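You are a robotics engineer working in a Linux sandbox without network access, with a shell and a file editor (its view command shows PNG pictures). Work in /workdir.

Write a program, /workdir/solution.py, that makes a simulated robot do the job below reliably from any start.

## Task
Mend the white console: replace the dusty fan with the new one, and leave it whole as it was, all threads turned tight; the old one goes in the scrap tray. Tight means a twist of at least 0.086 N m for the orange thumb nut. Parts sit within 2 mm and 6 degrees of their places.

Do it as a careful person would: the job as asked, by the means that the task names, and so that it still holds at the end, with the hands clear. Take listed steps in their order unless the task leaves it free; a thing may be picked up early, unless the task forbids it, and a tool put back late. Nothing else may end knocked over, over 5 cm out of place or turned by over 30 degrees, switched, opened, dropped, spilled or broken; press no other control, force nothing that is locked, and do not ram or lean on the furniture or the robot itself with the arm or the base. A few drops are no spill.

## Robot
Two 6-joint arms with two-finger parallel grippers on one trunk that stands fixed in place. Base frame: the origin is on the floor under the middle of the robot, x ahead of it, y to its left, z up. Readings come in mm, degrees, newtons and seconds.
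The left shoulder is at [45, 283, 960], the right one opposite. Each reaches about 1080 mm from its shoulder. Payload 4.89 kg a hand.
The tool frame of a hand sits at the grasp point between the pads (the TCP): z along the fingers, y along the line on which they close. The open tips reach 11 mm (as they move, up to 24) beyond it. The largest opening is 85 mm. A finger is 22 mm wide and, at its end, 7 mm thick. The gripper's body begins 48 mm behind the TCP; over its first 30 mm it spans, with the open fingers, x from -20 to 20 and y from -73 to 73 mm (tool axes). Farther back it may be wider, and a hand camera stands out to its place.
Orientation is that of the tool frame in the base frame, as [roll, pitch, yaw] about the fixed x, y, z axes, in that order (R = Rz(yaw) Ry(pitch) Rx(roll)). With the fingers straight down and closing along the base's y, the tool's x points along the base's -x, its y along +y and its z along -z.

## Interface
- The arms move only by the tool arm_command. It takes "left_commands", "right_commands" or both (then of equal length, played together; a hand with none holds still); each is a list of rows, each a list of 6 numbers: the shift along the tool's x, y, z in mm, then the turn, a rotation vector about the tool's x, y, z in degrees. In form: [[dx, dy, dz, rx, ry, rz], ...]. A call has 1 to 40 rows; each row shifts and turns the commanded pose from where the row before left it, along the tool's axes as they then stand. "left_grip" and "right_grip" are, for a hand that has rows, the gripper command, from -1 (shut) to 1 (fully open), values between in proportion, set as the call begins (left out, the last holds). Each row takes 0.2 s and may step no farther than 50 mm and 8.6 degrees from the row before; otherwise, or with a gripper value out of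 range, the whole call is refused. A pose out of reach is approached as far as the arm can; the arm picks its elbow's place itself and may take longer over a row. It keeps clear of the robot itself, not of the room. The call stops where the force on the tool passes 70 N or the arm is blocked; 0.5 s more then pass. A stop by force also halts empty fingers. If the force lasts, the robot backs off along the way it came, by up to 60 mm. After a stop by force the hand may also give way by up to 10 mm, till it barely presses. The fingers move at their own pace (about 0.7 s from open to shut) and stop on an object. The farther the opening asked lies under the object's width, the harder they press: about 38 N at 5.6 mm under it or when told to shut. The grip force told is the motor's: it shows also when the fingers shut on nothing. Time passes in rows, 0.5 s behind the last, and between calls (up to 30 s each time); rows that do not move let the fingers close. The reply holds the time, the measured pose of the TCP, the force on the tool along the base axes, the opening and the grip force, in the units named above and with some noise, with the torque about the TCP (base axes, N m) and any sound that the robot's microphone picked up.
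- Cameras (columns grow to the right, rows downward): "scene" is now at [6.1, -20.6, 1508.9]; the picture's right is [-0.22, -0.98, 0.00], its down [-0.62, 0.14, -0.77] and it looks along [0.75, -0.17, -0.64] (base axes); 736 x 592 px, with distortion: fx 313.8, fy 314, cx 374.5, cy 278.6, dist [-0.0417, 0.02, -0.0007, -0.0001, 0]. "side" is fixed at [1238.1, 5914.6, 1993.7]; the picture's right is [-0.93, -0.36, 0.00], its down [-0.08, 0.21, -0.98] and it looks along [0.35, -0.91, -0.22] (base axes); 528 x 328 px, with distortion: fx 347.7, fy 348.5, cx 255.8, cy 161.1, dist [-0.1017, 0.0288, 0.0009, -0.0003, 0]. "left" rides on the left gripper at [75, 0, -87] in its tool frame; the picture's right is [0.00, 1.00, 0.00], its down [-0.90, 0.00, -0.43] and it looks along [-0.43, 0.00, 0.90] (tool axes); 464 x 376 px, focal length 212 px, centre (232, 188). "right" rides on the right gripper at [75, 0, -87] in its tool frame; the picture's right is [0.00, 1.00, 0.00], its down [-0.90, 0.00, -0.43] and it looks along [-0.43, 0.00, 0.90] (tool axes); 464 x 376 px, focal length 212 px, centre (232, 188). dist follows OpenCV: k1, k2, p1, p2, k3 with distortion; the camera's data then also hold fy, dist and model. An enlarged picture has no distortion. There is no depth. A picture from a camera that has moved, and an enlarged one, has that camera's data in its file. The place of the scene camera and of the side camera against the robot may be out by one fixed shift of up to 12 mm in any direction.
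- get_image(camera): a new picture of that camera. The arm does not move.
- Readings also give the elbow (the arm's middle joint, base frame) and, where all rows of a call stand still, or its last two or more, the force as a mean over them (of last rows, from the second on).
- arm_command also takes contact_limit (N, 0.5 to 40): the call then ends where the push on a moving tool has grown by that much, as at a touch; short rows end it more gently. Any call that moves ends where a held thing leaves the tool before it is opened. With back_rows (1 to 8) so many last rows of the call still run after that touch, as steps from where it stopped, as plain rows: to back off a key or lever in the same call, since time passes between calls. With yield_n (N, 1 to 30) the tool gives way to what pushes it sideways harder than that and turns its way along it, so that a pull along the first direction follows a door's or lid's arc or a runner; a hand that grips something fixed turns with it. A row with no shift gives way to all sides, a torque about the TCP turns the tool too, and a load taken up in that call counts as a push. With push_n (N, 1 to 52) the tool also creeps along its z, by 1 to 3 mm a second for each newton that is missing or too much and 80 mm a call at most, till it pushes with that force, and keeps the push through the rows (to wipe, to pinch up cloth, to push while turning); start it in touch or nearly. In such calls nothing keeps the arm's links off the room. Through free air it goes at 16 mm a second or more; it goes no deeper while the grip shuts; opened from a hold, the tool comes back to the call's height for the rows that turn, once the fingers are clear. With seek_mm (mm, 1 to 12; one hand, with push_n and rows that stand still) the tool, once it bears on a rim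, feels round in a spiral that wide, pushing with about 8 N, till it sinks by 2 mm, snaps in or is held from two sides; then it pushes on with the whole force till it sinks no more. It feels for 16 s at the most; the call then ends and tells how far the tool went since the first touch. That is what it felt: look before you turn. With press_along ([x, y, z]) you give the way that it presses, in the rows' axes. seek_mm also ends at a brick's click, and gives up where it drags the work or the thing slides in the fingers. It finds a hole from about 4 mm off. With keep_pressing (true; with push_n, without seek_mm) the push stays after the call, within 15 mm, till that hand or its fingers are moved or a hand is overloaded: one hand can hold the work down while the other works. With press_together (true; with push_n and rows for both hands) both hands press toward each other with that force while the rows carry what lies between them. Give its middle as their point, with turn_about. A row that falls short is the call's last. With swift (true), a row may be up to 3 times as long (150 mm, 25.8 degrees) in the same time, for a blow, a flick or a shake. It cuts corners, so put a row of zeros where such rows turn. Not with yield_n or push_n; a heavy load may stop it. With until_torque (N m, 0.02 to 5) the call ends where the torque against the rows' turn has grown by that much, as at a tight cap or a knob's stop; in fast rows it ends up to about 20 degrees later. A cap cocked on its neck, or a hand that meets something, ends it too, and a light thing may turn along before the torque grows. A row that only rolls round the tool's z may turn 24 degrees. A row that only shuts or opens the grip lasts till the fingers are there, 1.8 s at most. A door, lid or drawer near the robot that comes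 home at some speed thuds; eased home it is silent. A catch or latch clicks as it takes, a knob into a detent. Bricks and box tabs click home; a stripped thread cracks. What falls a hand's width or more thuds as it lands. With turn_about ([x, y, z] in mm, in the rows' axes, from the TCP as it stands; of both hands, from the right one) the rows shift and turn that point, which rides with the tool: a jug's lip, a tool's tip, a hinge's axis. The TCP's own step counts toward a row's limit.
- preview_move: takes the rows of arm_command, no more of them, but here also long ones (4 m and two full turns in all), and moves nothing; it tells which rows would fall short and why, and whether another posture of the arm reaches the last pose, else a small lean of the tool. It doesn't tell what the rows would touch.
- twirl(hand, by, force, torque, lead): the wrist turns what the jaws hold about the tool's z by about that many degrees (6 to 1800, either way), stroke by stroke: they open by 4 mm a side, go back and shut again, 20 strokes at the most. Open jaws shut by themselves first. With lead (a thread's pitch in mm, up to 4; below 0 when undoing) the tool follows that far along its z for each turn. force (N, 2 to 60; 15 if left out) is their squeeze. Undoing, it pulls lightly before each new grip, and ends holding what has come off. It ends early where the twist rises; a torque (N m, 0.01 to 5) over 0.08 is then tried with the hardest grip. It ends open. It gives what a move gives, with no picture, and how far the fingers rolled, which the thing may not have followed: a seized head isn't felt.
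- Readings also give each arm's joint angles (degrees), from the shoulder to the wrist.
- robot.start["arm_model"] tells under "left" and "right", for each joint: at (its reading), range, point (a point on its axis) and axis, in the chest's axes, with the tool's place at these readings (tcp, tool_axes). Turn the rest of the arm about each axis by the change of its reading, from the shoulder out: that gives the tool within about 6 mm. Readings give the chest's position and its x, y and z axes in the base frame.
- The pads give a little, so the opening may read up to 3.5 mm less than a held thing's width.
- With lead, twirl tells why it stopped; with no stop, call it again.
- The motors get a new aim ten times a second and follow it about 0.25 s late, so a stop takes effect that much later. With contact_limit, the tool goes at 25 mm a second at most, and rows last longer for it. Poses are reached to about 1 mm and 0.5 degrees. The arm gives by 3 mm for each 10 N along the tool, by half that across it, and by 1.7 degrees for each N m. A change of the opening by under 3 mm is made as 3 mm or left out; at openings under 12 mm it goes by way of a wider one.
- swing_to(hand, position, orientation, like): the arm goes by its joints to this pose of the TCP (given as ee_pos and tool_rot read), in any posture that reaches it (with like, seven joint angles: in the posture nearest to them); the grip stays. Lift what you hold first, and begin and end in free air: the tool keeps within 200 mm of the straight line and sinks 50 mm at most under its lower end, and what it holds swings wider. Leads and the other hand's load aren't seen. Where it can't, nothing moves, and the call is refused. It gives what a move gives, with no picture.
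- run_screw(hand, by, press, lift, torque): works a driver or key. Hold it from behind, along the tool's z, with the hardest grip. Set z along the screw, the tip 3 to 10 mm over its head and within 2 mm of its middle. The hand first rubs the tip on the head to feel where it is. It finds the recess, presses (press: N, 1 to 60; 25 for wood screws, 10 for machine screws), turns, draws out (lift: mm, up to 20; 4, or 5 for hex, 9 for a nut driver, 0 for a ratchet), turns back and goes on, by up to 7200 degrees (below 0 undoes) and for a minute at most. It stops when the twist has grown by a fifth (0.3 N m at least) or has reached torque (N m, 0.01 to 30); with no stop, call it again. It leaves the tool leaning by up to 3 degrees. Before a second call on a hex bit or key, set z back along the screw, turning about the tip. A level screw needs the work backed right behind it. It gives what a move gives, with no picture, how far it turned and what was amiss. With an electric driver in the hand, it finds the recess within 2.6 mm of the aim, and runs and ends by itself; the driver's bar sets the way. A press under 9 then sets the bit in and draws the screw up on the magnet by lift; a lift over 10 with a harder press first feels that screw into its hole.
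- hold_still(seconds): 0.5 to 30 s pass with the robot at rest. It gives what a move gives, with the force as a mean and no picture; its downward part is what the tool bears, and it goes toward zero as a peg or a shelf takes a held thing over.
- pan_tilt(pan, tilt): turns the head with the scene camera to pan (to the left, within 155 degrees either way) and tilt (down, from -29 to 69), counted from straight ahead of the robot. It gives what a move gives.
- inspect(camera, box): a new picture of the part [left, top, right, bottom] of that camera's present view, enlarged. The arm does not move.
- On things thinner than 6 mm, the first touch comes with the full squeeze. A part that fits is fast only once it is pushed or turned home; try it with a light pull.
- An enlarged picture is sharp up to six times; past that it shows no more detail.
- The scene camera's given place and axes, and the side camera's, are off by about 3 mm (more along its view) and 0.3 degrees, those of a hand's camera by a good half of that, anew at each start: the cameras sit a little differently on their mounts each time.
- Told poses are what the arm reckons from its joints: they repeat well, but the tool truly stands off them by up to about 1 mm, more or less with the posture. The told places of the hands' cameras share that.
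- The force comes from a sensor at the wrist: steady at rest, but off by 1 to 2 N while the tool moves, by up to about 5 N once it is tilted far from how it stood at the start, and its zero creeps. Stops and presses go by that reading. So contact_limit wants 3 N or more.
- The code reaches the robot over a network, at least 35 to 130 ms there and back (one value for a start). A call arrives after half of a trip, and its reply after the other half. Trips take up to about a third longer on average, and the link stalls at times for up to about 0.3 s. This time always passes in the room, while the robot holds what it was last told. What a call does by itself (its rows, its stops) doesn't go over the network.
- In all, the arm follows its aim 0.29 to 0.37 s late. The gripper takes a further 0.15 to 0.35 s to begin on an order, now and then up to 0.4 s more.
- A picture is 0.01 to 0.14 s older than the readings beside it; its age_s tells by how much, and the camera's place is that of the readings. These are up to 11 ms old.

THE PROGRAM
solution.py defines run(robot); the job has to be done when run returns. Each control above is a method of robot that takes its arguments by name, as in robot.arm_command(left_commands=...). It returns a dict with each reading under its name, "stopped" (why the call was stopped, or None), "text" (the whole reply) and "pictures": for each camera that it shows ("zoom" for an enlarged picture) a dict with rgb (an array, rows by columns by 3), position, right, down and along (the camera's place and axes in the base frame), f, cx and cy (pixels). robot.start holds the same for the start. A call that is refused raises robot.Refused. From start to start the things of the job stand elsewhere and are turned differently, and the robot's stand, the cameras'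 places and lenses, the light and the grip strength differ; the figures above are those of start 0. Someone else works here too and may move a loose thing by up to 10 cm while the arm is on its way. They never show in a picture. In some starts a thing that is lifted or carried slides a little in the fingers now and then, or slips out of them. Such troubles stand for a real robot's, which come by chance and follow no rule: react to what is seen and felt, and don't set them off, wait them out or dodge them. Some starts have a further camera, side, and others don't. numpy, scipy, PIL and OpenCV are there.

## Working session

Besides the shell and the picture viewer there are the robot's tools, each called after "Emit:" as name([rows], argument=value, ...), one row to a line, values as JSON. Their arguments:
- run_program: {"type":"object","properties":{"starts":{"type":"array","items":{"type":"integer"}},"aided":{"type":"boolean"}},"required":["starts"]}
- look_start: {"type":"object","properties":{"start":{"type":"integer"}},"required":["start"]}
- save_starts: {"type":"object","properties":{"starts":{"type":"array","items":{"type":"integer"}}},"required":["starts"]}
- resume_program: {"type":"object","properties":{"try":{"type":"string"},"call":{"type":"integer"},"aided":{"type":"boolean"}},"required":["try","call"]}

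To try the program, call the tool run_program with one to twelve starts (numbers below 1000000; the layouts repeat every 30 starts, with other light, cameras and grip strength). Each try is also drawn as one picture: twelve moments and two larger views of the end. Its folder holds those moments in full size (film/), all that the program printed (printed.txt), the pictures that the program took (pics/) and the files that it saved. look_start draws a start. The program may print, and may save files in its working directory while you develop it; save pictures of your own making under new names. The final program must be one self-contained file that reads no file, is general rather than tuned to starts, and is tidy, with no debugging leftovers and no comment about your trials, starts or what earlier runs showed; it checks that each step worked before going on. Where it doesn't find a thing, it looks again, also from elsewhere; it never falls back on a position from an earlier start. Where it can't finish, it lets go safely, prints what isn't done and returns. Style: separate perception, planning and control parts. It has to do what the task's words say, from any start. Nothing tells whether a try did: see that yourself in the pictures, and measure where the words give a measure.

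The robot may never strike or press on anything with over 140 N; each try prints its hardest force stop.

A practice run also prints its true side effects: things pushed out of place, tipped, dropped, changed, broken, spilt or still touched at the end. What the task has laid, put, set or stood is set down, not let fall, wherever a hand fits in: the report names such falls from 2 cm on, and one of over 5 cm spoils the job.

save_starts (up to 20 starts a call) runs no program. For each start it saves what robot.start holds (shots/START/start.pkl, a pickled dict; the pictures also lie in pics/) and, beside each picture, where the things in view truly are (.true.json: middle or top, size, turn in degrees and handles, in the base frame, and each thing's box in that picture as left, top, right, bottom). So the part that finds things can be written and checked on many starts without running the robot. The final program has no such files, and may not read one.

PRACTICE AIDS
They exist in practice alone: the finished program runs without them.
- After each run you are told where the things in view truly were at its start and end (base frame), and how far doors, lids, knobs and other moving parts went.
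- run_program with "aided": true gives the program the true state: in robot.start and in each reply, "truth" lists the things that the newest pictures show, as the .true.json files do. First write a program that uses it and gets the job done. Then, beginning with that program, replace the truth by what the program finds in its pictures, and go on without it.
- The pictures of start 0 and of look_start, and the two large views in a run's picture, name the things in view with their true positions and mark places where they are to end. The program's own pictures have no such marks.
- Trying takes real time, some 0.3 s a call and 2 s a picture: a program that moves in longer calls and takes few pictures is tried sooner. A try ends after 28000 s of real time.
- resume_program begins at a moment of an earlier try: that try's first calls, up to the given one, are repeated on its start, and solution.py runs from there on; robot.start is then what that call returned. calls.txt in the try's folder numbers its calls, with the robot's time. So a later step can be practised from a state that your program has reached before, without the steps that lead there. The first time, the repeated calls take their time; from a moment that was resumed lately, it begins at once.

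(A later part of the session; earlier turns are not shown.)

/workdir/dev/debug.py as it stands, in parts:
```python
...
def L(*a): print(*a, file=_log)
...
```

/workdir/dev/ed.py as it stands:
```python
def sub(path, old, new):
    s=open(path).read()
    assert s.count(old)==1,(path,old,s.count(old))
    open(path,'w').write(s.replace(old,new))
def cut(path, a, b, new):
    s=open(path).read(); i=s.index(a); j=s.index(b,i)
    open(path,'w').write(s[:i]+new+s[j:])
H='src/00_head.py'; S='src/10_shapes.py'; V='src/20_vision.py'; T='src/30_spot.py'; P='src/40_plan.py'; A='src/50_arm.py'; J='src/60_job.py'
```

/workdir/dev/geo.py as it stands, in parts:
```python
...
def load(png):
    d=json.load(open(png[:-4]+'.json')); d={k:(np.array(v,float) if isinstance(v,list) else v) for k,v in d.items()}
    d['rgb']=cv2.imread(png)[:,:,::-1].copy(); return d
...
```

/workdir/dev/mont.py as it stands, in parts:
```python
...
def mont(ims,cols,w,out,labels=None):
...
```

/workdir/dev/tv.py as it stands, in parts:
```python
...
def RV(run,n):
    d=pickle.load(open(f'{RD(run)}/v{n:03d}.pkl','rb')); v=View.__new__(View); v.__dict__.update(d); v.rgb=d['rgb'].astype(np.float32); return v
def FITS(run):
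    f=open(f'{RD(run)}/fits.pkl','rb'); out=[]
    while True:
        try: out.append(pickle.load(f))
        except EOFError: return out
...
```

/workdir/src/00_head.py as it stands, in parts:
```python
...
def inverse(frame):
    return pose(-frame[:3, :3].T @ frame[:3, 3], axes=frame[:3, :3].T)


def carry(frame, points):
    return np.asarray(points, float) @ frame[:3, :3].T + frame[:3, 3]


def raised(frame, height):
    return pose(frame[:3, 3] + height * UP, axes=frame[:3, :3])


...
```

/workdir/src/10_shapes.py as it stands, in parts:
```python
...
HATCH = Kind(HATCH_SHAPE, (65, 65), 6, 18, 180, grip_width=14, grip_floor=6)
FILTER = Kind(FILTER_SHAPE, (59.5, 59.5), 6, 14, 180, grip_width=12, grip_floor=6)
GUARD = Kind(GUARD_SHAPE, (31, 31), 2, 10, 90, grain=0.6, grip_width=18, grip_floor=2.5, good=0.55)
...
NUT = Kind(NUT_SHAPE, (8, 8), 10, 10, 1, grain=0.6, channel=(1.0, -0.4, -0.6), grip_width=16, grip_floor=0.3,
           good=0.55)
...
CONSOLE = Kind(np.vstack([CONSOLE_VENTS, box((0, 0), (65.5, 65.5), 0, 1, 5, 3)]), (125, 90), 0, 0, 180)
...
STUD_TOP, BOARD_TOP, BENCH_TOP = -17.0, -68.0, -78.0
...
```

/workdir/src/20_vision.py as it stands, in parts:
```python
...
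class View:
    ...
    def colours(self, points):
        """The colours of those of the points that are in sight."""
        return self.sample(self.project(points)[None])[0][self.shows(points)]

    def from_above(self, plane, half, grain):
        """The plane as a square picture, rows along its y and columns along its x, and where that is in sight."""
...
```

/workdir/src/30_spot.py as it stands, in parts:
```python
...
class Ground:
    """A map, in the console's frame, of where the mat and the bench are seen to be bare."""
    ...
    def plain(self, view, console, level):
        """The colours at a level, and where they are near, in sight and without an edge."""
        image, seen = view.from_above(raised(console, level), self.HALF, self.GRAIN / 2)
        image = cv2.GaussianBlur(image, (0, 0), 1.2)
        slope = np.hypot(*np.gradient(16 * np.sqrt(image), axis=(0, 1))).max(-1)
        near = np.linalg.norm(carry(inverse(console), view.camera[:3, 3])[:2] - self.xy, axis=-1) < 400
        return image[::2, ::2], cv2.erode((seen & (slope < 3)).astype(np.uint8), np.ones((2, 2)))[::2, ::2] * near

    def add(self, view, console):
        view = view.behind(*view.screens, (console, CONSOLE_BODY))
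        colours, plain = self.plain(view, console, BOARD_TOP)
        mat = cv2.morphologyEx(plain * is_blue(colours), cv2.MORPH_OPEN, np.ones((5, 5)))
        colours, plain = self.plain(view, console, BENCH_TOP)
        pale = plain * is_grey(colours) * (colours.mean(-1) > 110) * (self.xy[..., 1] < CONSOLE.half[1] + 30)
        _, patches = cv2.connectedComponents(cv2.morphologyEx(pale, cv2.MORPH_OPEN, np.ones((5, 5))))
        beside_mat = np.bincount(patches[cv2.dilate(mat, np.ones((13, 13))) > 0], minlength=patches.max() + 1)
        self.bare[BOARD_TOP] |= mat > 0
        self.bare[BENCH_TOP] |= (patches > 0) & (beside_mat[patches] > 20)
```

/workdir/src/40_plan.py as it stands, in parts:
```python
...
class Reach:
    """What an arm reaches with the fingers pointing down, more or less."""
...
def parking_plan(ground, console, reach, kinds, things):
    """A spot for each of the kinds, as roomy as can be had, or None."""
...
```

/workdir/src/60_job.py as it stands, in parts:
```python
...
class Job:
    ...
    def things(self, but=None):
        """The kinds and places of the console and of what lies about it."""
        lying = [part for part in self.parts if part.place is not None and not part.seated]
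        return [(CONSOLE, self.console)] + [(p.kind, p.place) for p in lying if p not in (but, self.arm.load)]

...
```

View /workdir/dev/t.png

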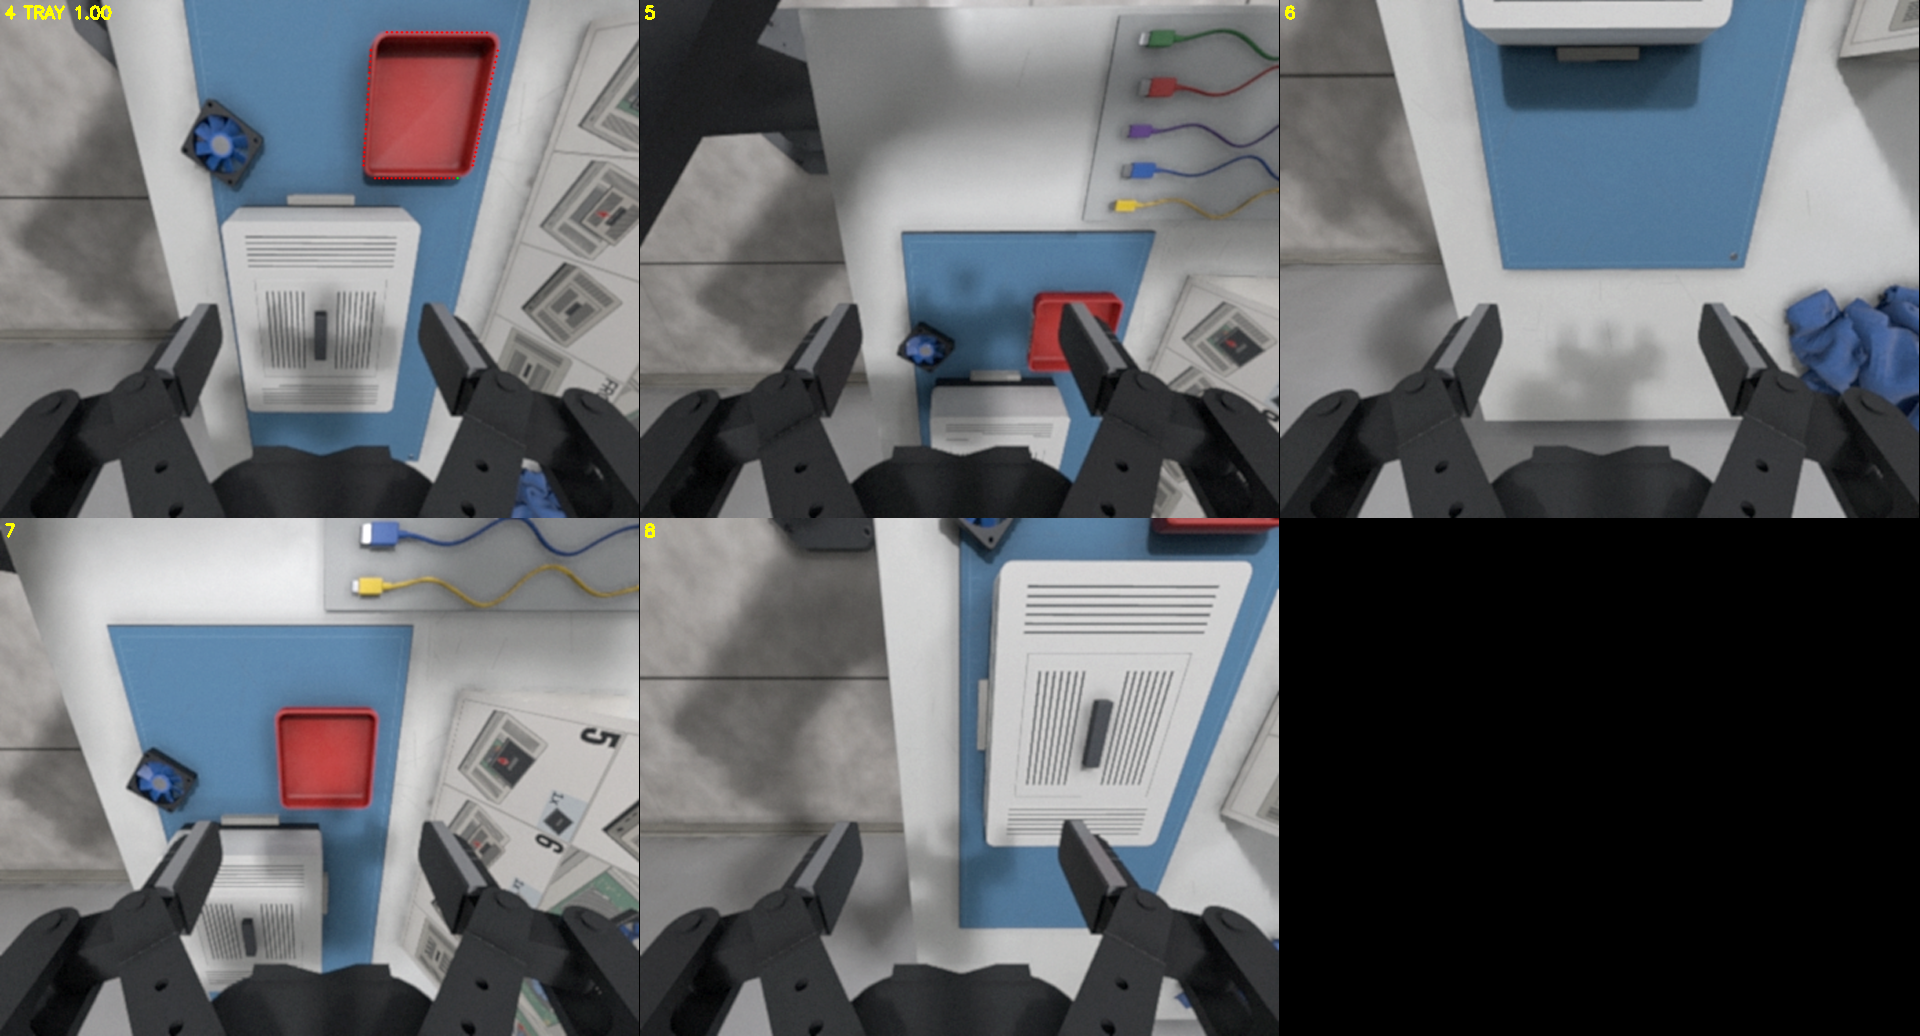

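```bash
cd /workdir && grep -n "STEP\|!!" runs/037_start24/log.txt; n=$(grep -n "!!" runs/037_start24/log.txt | head -1 | cut -d: -f1); dev/fl 037_start24 $((n-22)) $((n+40)) 170
```

```text
1:STEP 0 call 0
25:STEP 1 call 14
36:STEP 2 call 20
68:STEP 3 call 35
103:STEP 4 call 51
160:!! lay_aside Mishap the first nut slipped out of the fingers
161:!! take_out Mishap the first nut slipped out of the fingers
200:STEP 5 call 103
257:STEP 6 call 136
292:STEP 7 call 153
354:STEP 8 call 182
401:STEP 9 call 206
443:STEP 10 call 228
581:STEP 11 call 306
716:STEP 12 call 381
760:STEP 13 call 402
787:!! lower_over_seat Mishap the hatch slipped out of the fingers
788:!! put_in Mishap the hatch slipped out of the fingers
834:STEP 14 call 438
  #72 t145  n15 {'t_grip': -1.0} [-24.8  -24.82   3.81] y-124.19 t0.11 j-168 F [-1.7, 0.0, 3.3] Tz 0.0 w 16.1 37.2 
      TRUE orange thumb nut [-24.37 -25.25 -22.09] y-123.99 t0.03 tilt 0 {}
  #73 t146  n2 {} [-24.8  -24.82   3.81] y-124.39 t0.11 j-168 F [-1.0, 0.2, -1.4] Tz 0.03 w 16.1 36.9 
      TRUE orange thumb nut [-24.37 -25.25 -22.09] y-124.99 t0.03 tilt 0 {}
  #74 t150  n15 {'t_grip': -0.44} [-24.52 -25.1    2.61] y-100.69 t0.13 j168 F [-0.5, -0.1, 0.2] Tz 0.02 w 24.0 0.0 
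  #75 t154  n15 {'t_grip': -1.0} [-24.52 -25.1    3.11] y-124.19 t0.13 j-168 F [0.1, -1.0, 2.1] Tz -0.01 w 14.9 37.2 
      TRUE orange thumb nut [-24.37 -25.25 -21.09] y-146.99 t0.03 tilt 0 {}
  #76 t155  n2 {} [-24.52 -25.1    3.11] y-124.39 t0.12 j-168 F [0.3, -0.5, -4.8] Tz 0.02 w 14.9 36.8 
  #77 t160  n15 {'t_grip': -0.44} [-24.38 -24.67   4.31] y-100.59 t0.18 j168 F [-1.4, -0.6, 0.2] Tz 0.01 w 24.0 0.1 
  #78 t164  n15 {'t_grip': -1.0} [-24.52 -24.81   4.41] y-124.29 t0.19 j-168 F [0.4, -0.3, 2.8] Tz 0.01 w 16.1 37.0 
      TRUE orange thumb nut [-24.37 -25.25 -21.09] y-170.99 t0.03 tilt 0 {}
  #79 t165  n2 {} [-24.73 -25.17   6.01] y-124.39 t0.19 j-168 F [-0.6, 0.1, 0.1] Tz 0.0 w 16.1 37.5 
      TRUE orange thumb nut [-25.08 -25.96 -19.09] y-170.99 t0.03 tilt 0 {}
  #80 t167  n5 {'_limit': 9.6} [-24.81 -25.37  16.31] y-124.49 t0.19 j-168 F [-0.4, 0.1, 0.7] Tz 0.0 w 16.1 36.7 
      TRUE orange thumb nut [-25.08 -25.95  -9.09] y-170.99 t0.03 tilt 0 {}
  #81 t168  n2 {} [-24.82 -24.93  50.61] y-124.49 t0.19 j-168 F [0.1, -0.8, -0.2] Tz 0.0 w 16.1 37.0 
      TRUE orange thumb nut [-24.38 -25.23  24.91] y-170.99 t0.03 tilt 0 {}
lay_aside  t168 #81
  #82 t171  n10 {} [-24.96 -24.93  50.71] y0.31 t0.14 j67 F [-0.1, -0.1, 0.4] Tz 0.0 w 16.1 37.1 
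      TRUE orange thumb nut [-24.38 -25.23  24.91] y-45.99 t0.03 tilt 0 {}
  #83 t173  n7 {} [-247.56  -10.54   50.34] y-0.19 t0.28 j84 F [-0.5, -1.0, 0.6] Tz -0.01 w 0.0 30.0 stopped in row 7 the held thing left the tool heard: thud
      TRUE orange thumb nut [-247.8   -11.16  -68.16] y-79.99 t0.03 tilt 0 {}
!! lay_aside Mishap the first nut slipped out of the fingers
!! take_out Mishap the first nut slipped out of the fingers
take_out first nut t173 #83
take first nut t173 #83
find first nut t173 #83
  #84 t175  n5 {'t_grip': 1.0} [-247.73  -10.91  159.34] y-0.19 t0.17 j84 F [-0.2, -0.1, -0.2] Tz -0.01 w 84.7 0.0 
    fit v13 NUT [-246.54  -10.39  -70.83] y-4.39 t7.72 vs guess [37.83  0.41  7.24 -0.06 -7.7  -4.37] q [1.0, 1.0, 1.0, 1.0] seen 0.76 0.5s
examine first nut t175 #85
  #86 t177  n5 {'t_grip': 1.0} [-171.47   -9.96   50.06] y0.21 t0.15 j78 F [-0.4, -0.3, 0.6] Tz 0.01 w 84.7 0.0 
  #88 t179  n4 {'t_grip': 1.0} [-246.28  -10.68   49.64] y0.21 t0.13 j84 F [-0.4, -0.9, 0.9] Tz 0.01 w 84.7 0.0 
    fit v14 NUT [-247.87  -10.44  -64.07] y7.10 t0.03 vs guess [-1.33 -0.06 14.    0.   -0.    7.1 ] q [0.95, 0.77, 0.75, 0.42] seen 0.57 0.1s
    fit v15 NUT [-249.55  -10.39  -64.07] y-10.45 t0.03 vs guess [ -3.01  -0.01  14.    -0.     0.   -10.45] q [0.91, 0.9, 0.8, 0.33] seen 0.77 0.1s
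close_on first nut t179 #89
  #90 t181  n3 {'t_grip': -0.36} [-248.83   -9.97   49.54] y-0.39 t0.13 j85 F [-0.3, -0.8, 0.0] Tz 0.0 w 26.9 0.0 
  #91 t186  n20 {'_limit': 6} [-248.17   -9.94  -27.76] y0.11 t0.24 j84 F [-0.6, -0.6, 0.5] Tz 0.01 w 26.9 0.1 
  #92 t187  n3 {} [-247.6   -10.79  -27.46] y-0.09 t0.24 j84 F [-0.3, 0.3, 1.3] Tz 0.01 w 26.9 0.0 
  #93 t188  n3 {} [-247.96  -10.29  -28.06] y-0.09 t0.15 j84 F [-0.4, -0.5, 0.1] Tz 0.02 w 26.9 0.1 
  #94 t190  n6 {'_limit': 6} [-247.67  -10.3   -42.86] y-0.09 t0.15 j84 F [-0.9, -0.4, 0.4] Tz 0.01 w 26.9 0.0 
  #95 t191  n1 {'t_grip': -0.59} [-247.67  -10.3   -42.96] y0.41 t0.15 j84 F [-0.1, -0.2, 0.8] Tz 0.01 w 18.0 0.0 
  #96 t193  n1 {'t_grip': -1.0} [-247.67  -10.3   -42.96] y-0.09 t0.15 j84 F [-0.1, -0.6, 0.5] Tz 0.01 w 15.1 37.3 
      TRUE orange thumb nut [-247.1   -10.45  -66.16] y-72.99 t0.03 tilt 1 {}
    held [-0.19  0.    0.07  0.   -0.1   0.  ]
  #97 t194  n5 {'_limit': 9.6} [-247.96  -10.3   -32.16] y-0.09 t0.15 j84 F [-0.7, -0.6, 0.3] Tz -0.01 w 15.1 36.6 
      TRUE orange thumb nut [-247.1   -10.45  -55.16] y-72.99 t0.03 tilt 1 {}
  #98 t196  n3 {} [-248.69  -10.12   49.44] y-0.09 t0.15 j84 F [-1.2, -0.6, -0.4] Tz 0.01 w 15.1 36.8 
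      TRUE orange thumb nut [-248.54  -10.41   25.84] y-72.99 t0.03 tilt 1 {}
lay_aside  t196 #98
  #99 t197  n3 {} [-247.77  -12.31   50.44] y0.41 t0.15 j84 F [-1.2, 0.0, -0.3] Tz 0.0 w 15.1 37.1 
      TRUE orange thumb nut [-247.83  -12.53   26.84] y-72.99 t0.03 tilt 1 {}
set_down  t197 #99
  #100 t198  n4 {} [-247.26  -11.7   -12.56] y-0.09 t0.15 j84 F [-1.0, -0.8, 1.2] Tz 0.02 w 15.1 36.6 
      TRUE orange thumb nut [-247.11  -11.85  -36.16] y-72.99 t0.03 tilt 0 {}
  #101 t202  n18 {'_limit': 4.0} [-247.32  -11.5   -43.66] y-0.09 t0.15 j84 F [-1.9, -1.3, 1.7] Tz 0.01 w 15.1 37.0 stopped in row 15 touch
      TRUE orange thumb nut [-247.1   -11.87  -67.16] y-72.99 t0.03 tilt 0 {}
  #102 t204  n1 {'t_grip': -0.36} [-247.32  -11.5   -43.66] y-0.09 t0.15 j84 F [-1.3, -1.1, 0.8] Tz 0.01 w 26.9 0.0 
      TRUE orange thumb nut [-247.1   -11.87  -68.16] y-72.99 t0.03 tilt 0 {}
  #103 t205  n2 {} [-248.1   -11.56  -13.76] y-0.09 t0.17 j84 F [-0.8, -0.5, 0.4] Tz 0.0 w 26.9 0.0 
STEP 5 call 103
```

```bash
cd /workdir && cat > dev/t6.py <<'E'
exec(open('dev/tv.py').read())
def ground_pic(run,ns):
    g=Ground()
    for n in ns:
        v=RV(run,n); g.add(v,v.console)
    im=np.zeros(g.xy.shape[:2]+(3,),np.uint8)
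    im[g.bare[BOARD_TOP]]=(255,120,0); im[g.bare[BENCH_TOP]]=(200,200,200)
    return g,v,im[::-1][90:-90]
if __name__=='__main__':
    run=sys.argv[1]; ns=[int(a) for a in sys.argv[2:]]
    g,v,im=ground_pic(run,ns)
    tops=[]
    for n in ns[:3]:
        v=RV(run,n); c,p=g.plain(v,v.console,BENCH_TOP); 
        tops.append(np.clip(c[::-1,:,::-1]*(0.4+0.6*(p[::-1,:,None]>0)),0,255).astype(np.uint8)[90:-90])
        if n==ns[1]: print(c[160-25:160+20:5,40:80:5].mean(-1))
    mont([im]+tops,2,960,'dev/t.png',['map','a','b','c'])
E
python3 dev/t6.py 037_start27 4 5 6 7 8
```

```text
[[ 88.31  96.72 133.3  158.62 177.58 190.84 183.79 102.68]
 [ 93.56 108.66 143.04 166.19 182.43 195.33 186.07 103.26]
 [ 99.99 119.68 147.48 168.52 184.98 196.98 188.79 102.62]
 [105.79 126.61 150.77 171.69 188.05 198.31 188.95 101.12]
 [110.65 130.32 152.8  173.26 189.11 198.77 189.68 101.47]
 [112.69 133.39 156.87 176.74 191.28 199.08 190.57 100.05]
 [115.52 136.89 161.62 178.12 191.95 198.67 190.53  99.76]
 [117.61 140.94 161.3  177.76 193.77 199.48 190.52  99.74]
 [119.51 142.37 162.89 179.75 196.65 201.11 189.95  99.46]]
```

View /workdir/dev/t.png

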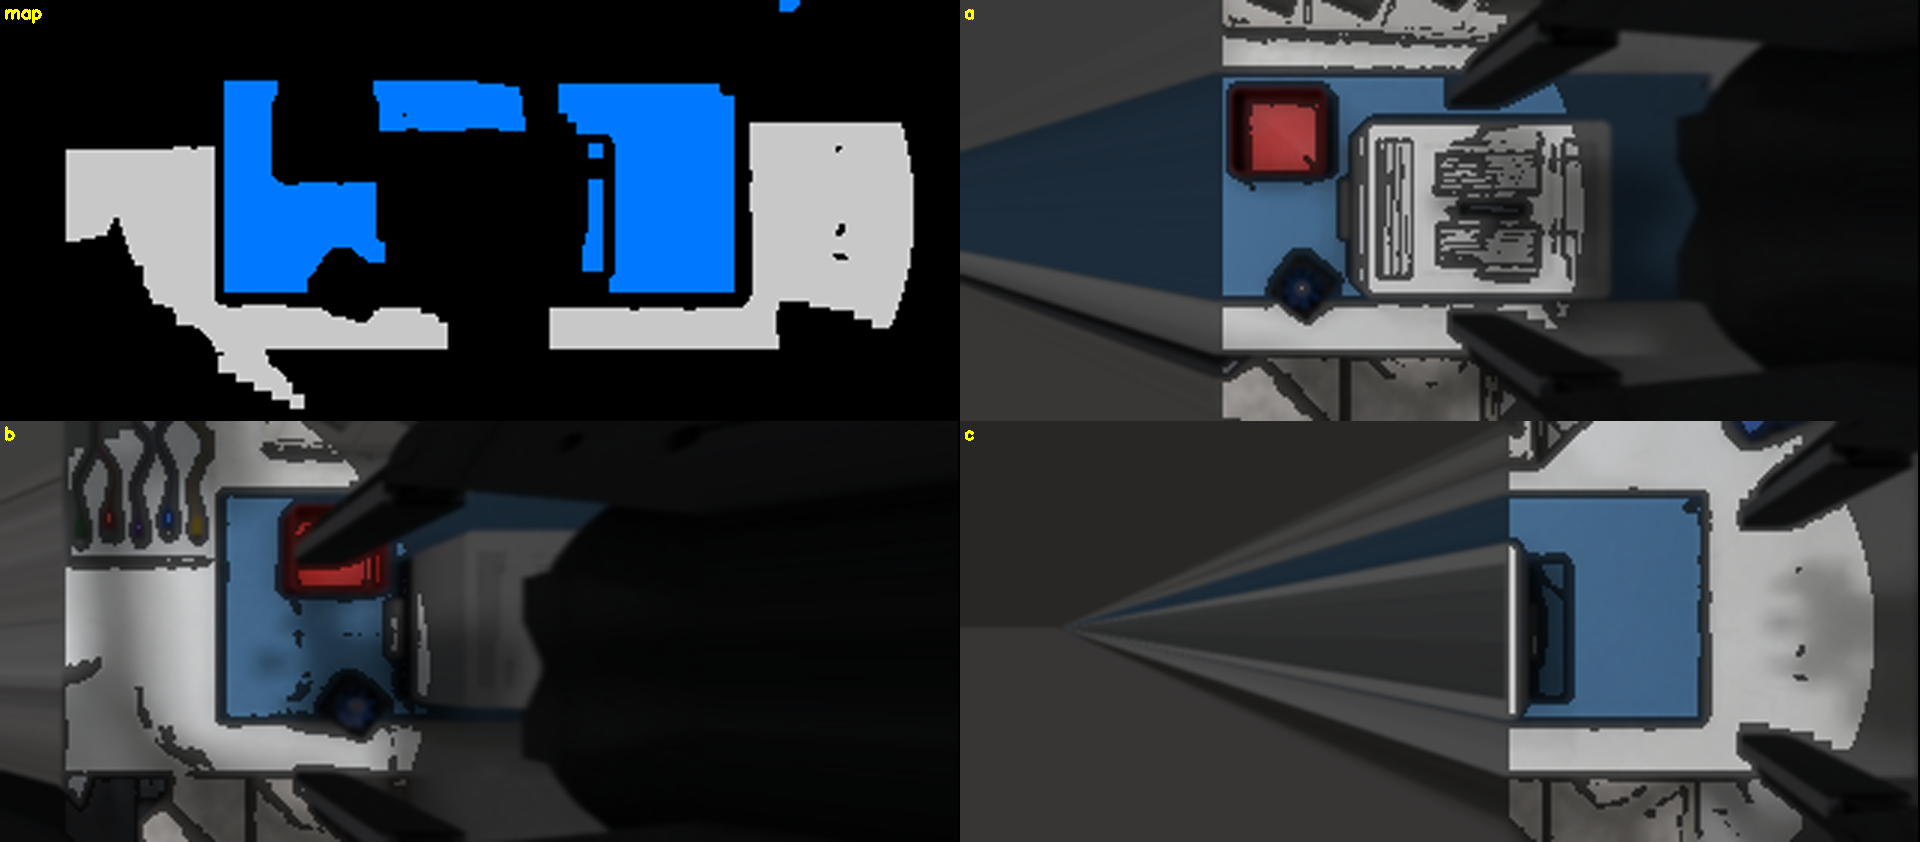

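```bash
cd /workdir && cat > /tmp/e.py <<'E'
exec(open('dev/ed.py').read())
cut(T,'''        """The colours at a level, and where''','''    def add(self''','''        """The colours at a level, and where they are near, in sight and without an edge but a shadow's soft one."""
        image, seen = view.from_above(raised(console, level), self.HALF, self.GRAIN / 2)
        sharp, soft = (cv2.GaussianBlur(16 * np.sqrt(image), (0, 0), blur) for blur in (1.2, 4.0))
        slopes = [np.hypot(*np.gradient(picture, axis=(0, 1))).max(-1) for picture in (sharp, sharp - soft)]
        near = np.linalg.norm(carry(inverse(console), view.camera[:3, 3])[:2] - self.xy, axis=-1) < 400
        smooth = (seen & ((slopes[0] < 3) | (slopes[1] < 1.8))).astype(np.uint8)
        return (sharp[::2, ::2] / 16) ** 2, cv2.erode(smooth, np.ones((2, 2)))[::2, ::2] * near

''')
sub(T,"(colours.mean(-1) > 110) * (self.xy[..., 1] < CONSOLE.half[1] + 30)","(colours.mean(-1) > 60) * (np.abs(self.xy[..., 1]) < CONSOLE.half[1] + 40)")
E
cp src/30_spot.py /tmp/30_old.py; python3 /tmp/e.py
cat > dev/t7.py <<'E'
__name__='x'; exec(open('dev/t6.py').read())
import re
ims=[];L=[]
for d in sorted(sum((glob.glob(f'runs/{p}*') for p in sys.argv[1:]),[])):
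    run=d[5:]; log=open(d+'/log.txt').read()
    if 'STEP 1 ' not in log: continue
    part=log[log.index('STEP 1 '):].split('STEP 2 ')[0]
    ns=[int(n) for n in re.findall(r'view (\d+)',part)]
    g,v,im=ground_pic(run,ns); im=im.copy()
    F=FITS(run); things=[(CONSOLE,v.console)]
    for name in ('FAN','TRAY'):
        things.append((globals()[name],[f for f in F if f[1]==name][0][5][0][0]))
    st=pickle.load(open(d+'/state00.pkl','rb'))['start']
    kinds=[HATCH,FILTER,GUARD,NUT,NUT]
    spots=parking_plan(g,v.console,Reach(st,'right'),kinds,things)
    for k,s in list(zip(kinds,spots or []))+things:
        p=carry(inverse(v.console)@s,[(a*k.half[0],b*k.half[1],0) for a,b in((1,1),(1,-1),(-1,-1),(-1,1))])
        cv2.polylines(im,[np.c_[(p[:,0]+640)/4,(640-p[:,1])/4-90].round().astype(np.int32)],True,(0,0,255),1)
    ims.append(im); L.append(run+('' if spots else ' NONE'))
mont(ims,4,480,'dev/t.png',L)
E
python3 dev/t7.py 032 036 037
```

```text
(no output)
```

View /workdir/dev/t.png

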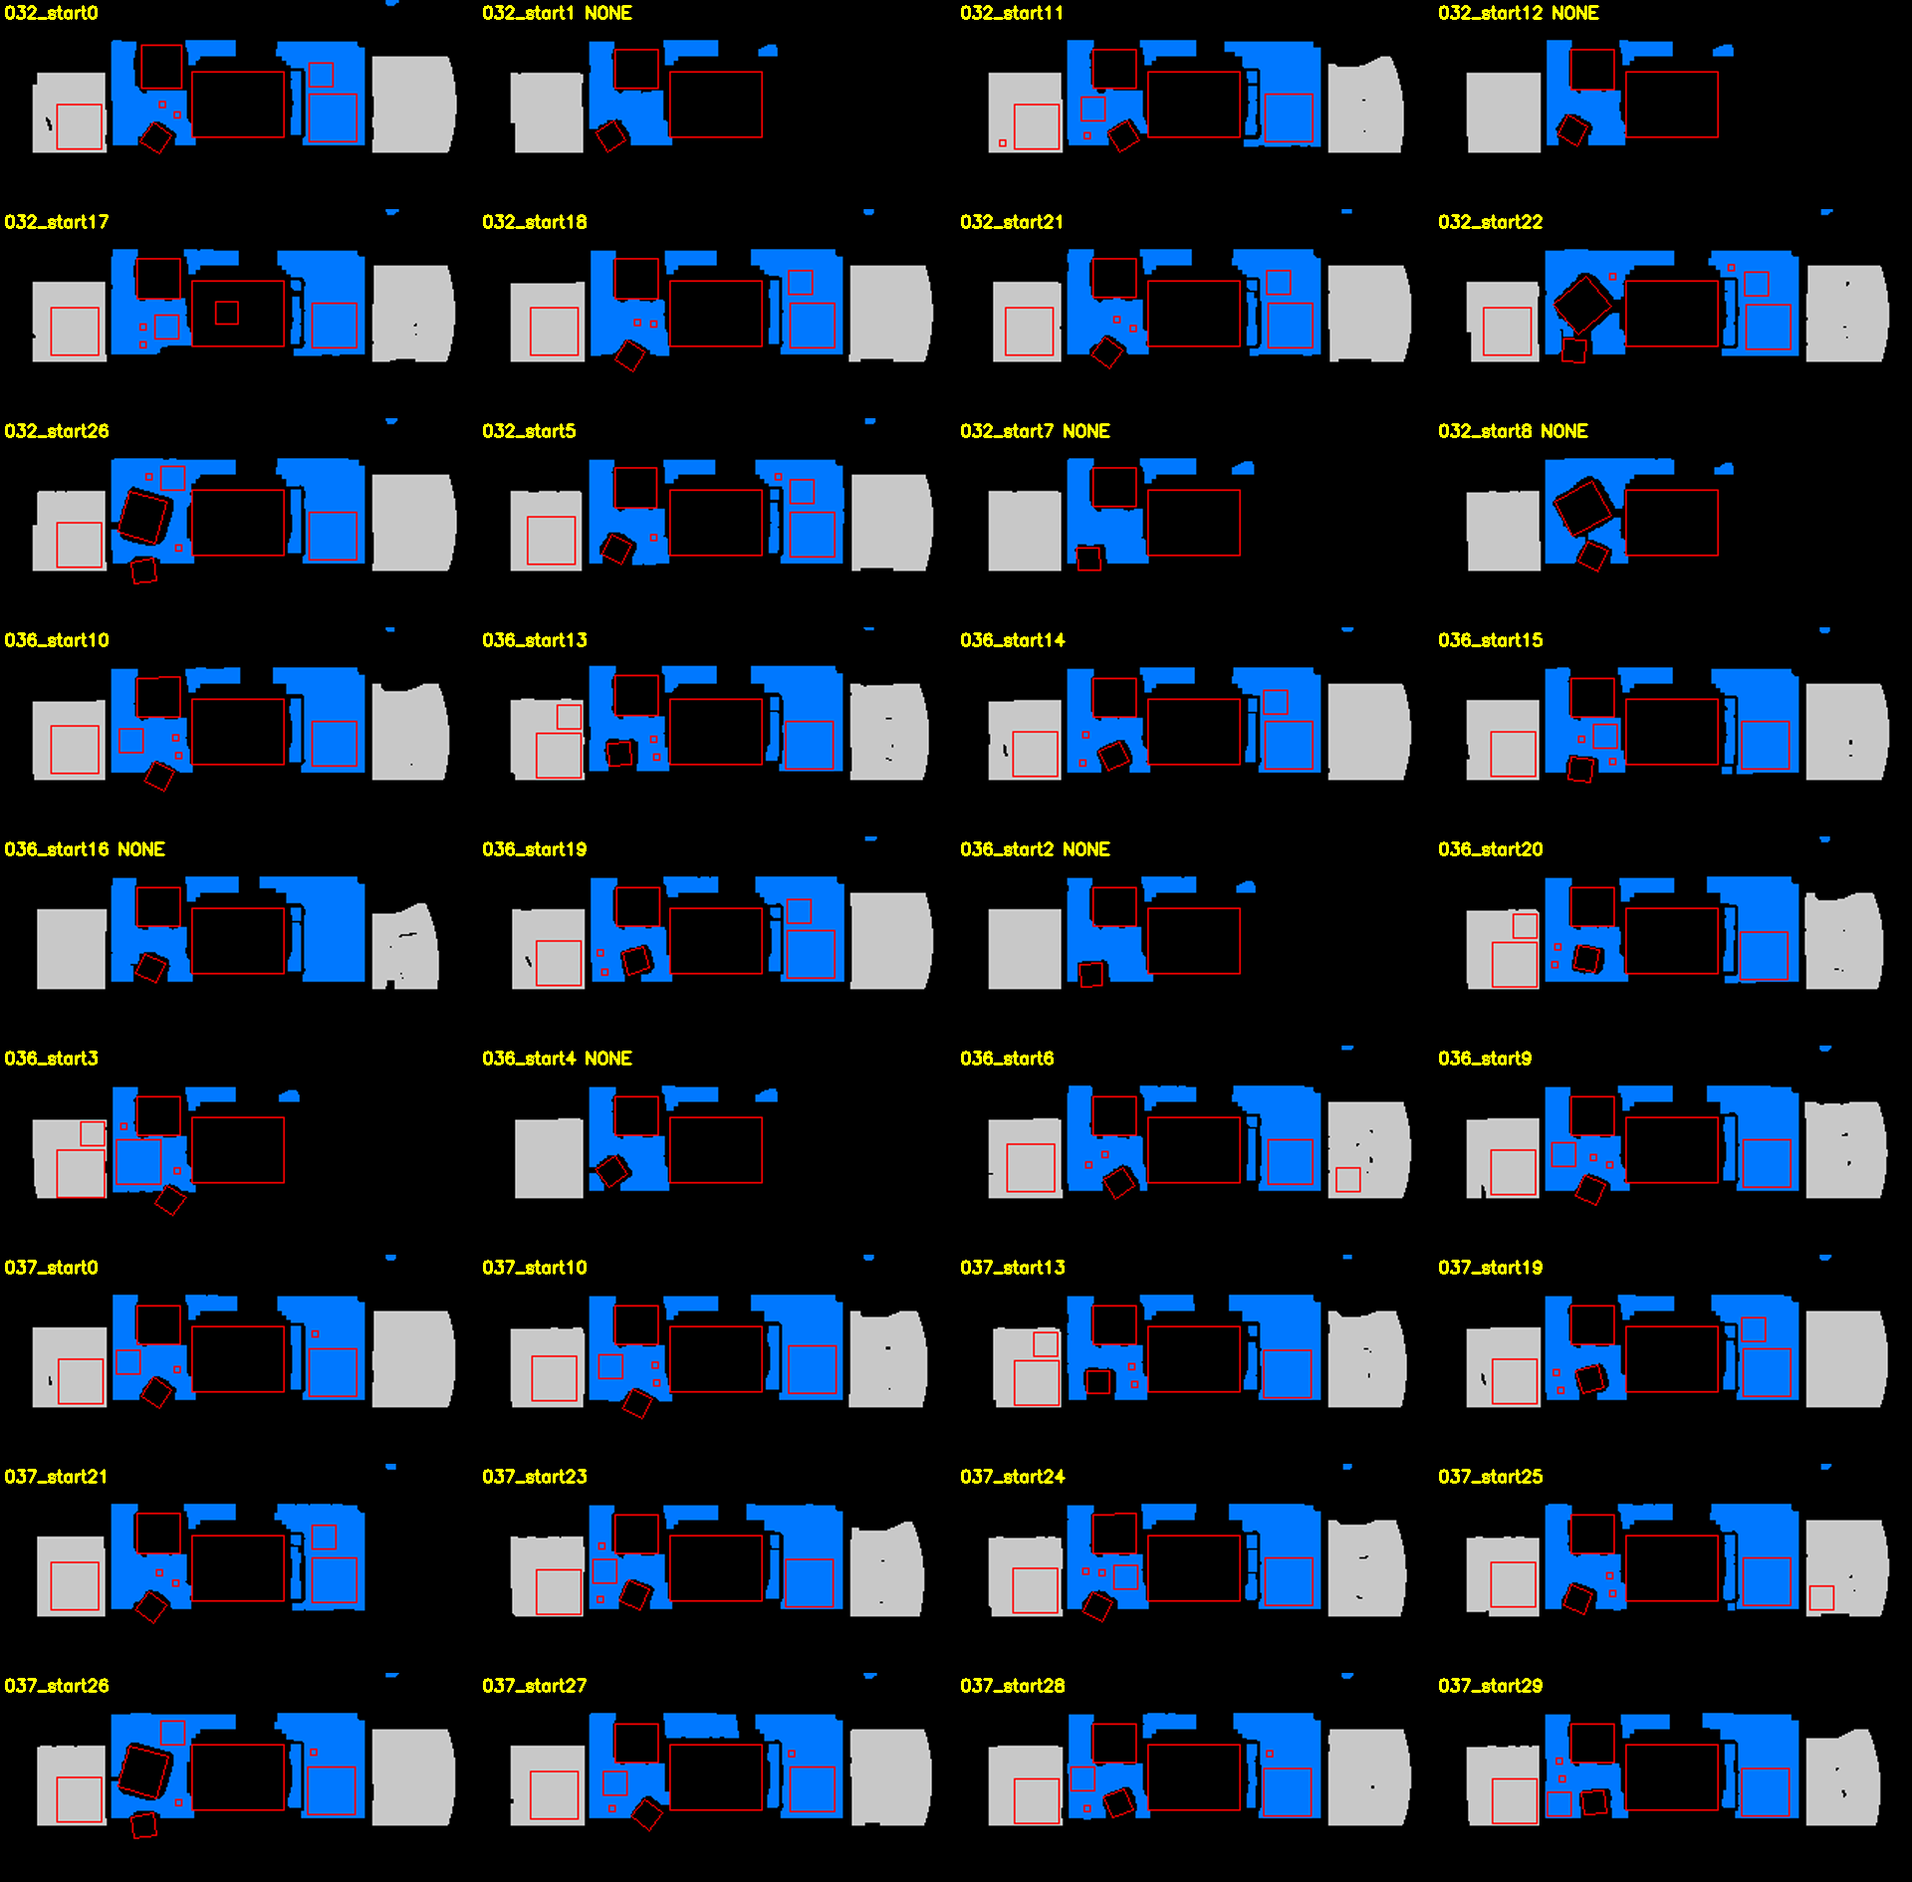

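```bash
cd /workdir && python3 - <<'E'
exec(open('dev/ed.py').read())
sub(T,"(np.abs(self.xy[..., 1]) < CONSOLE.half[1] + 40)","(self.xy[..., 1] < CONSOLE.half[1] + 30)")
E
python3 dev/t7.py 032 036 037
```

```text
(no output)
```

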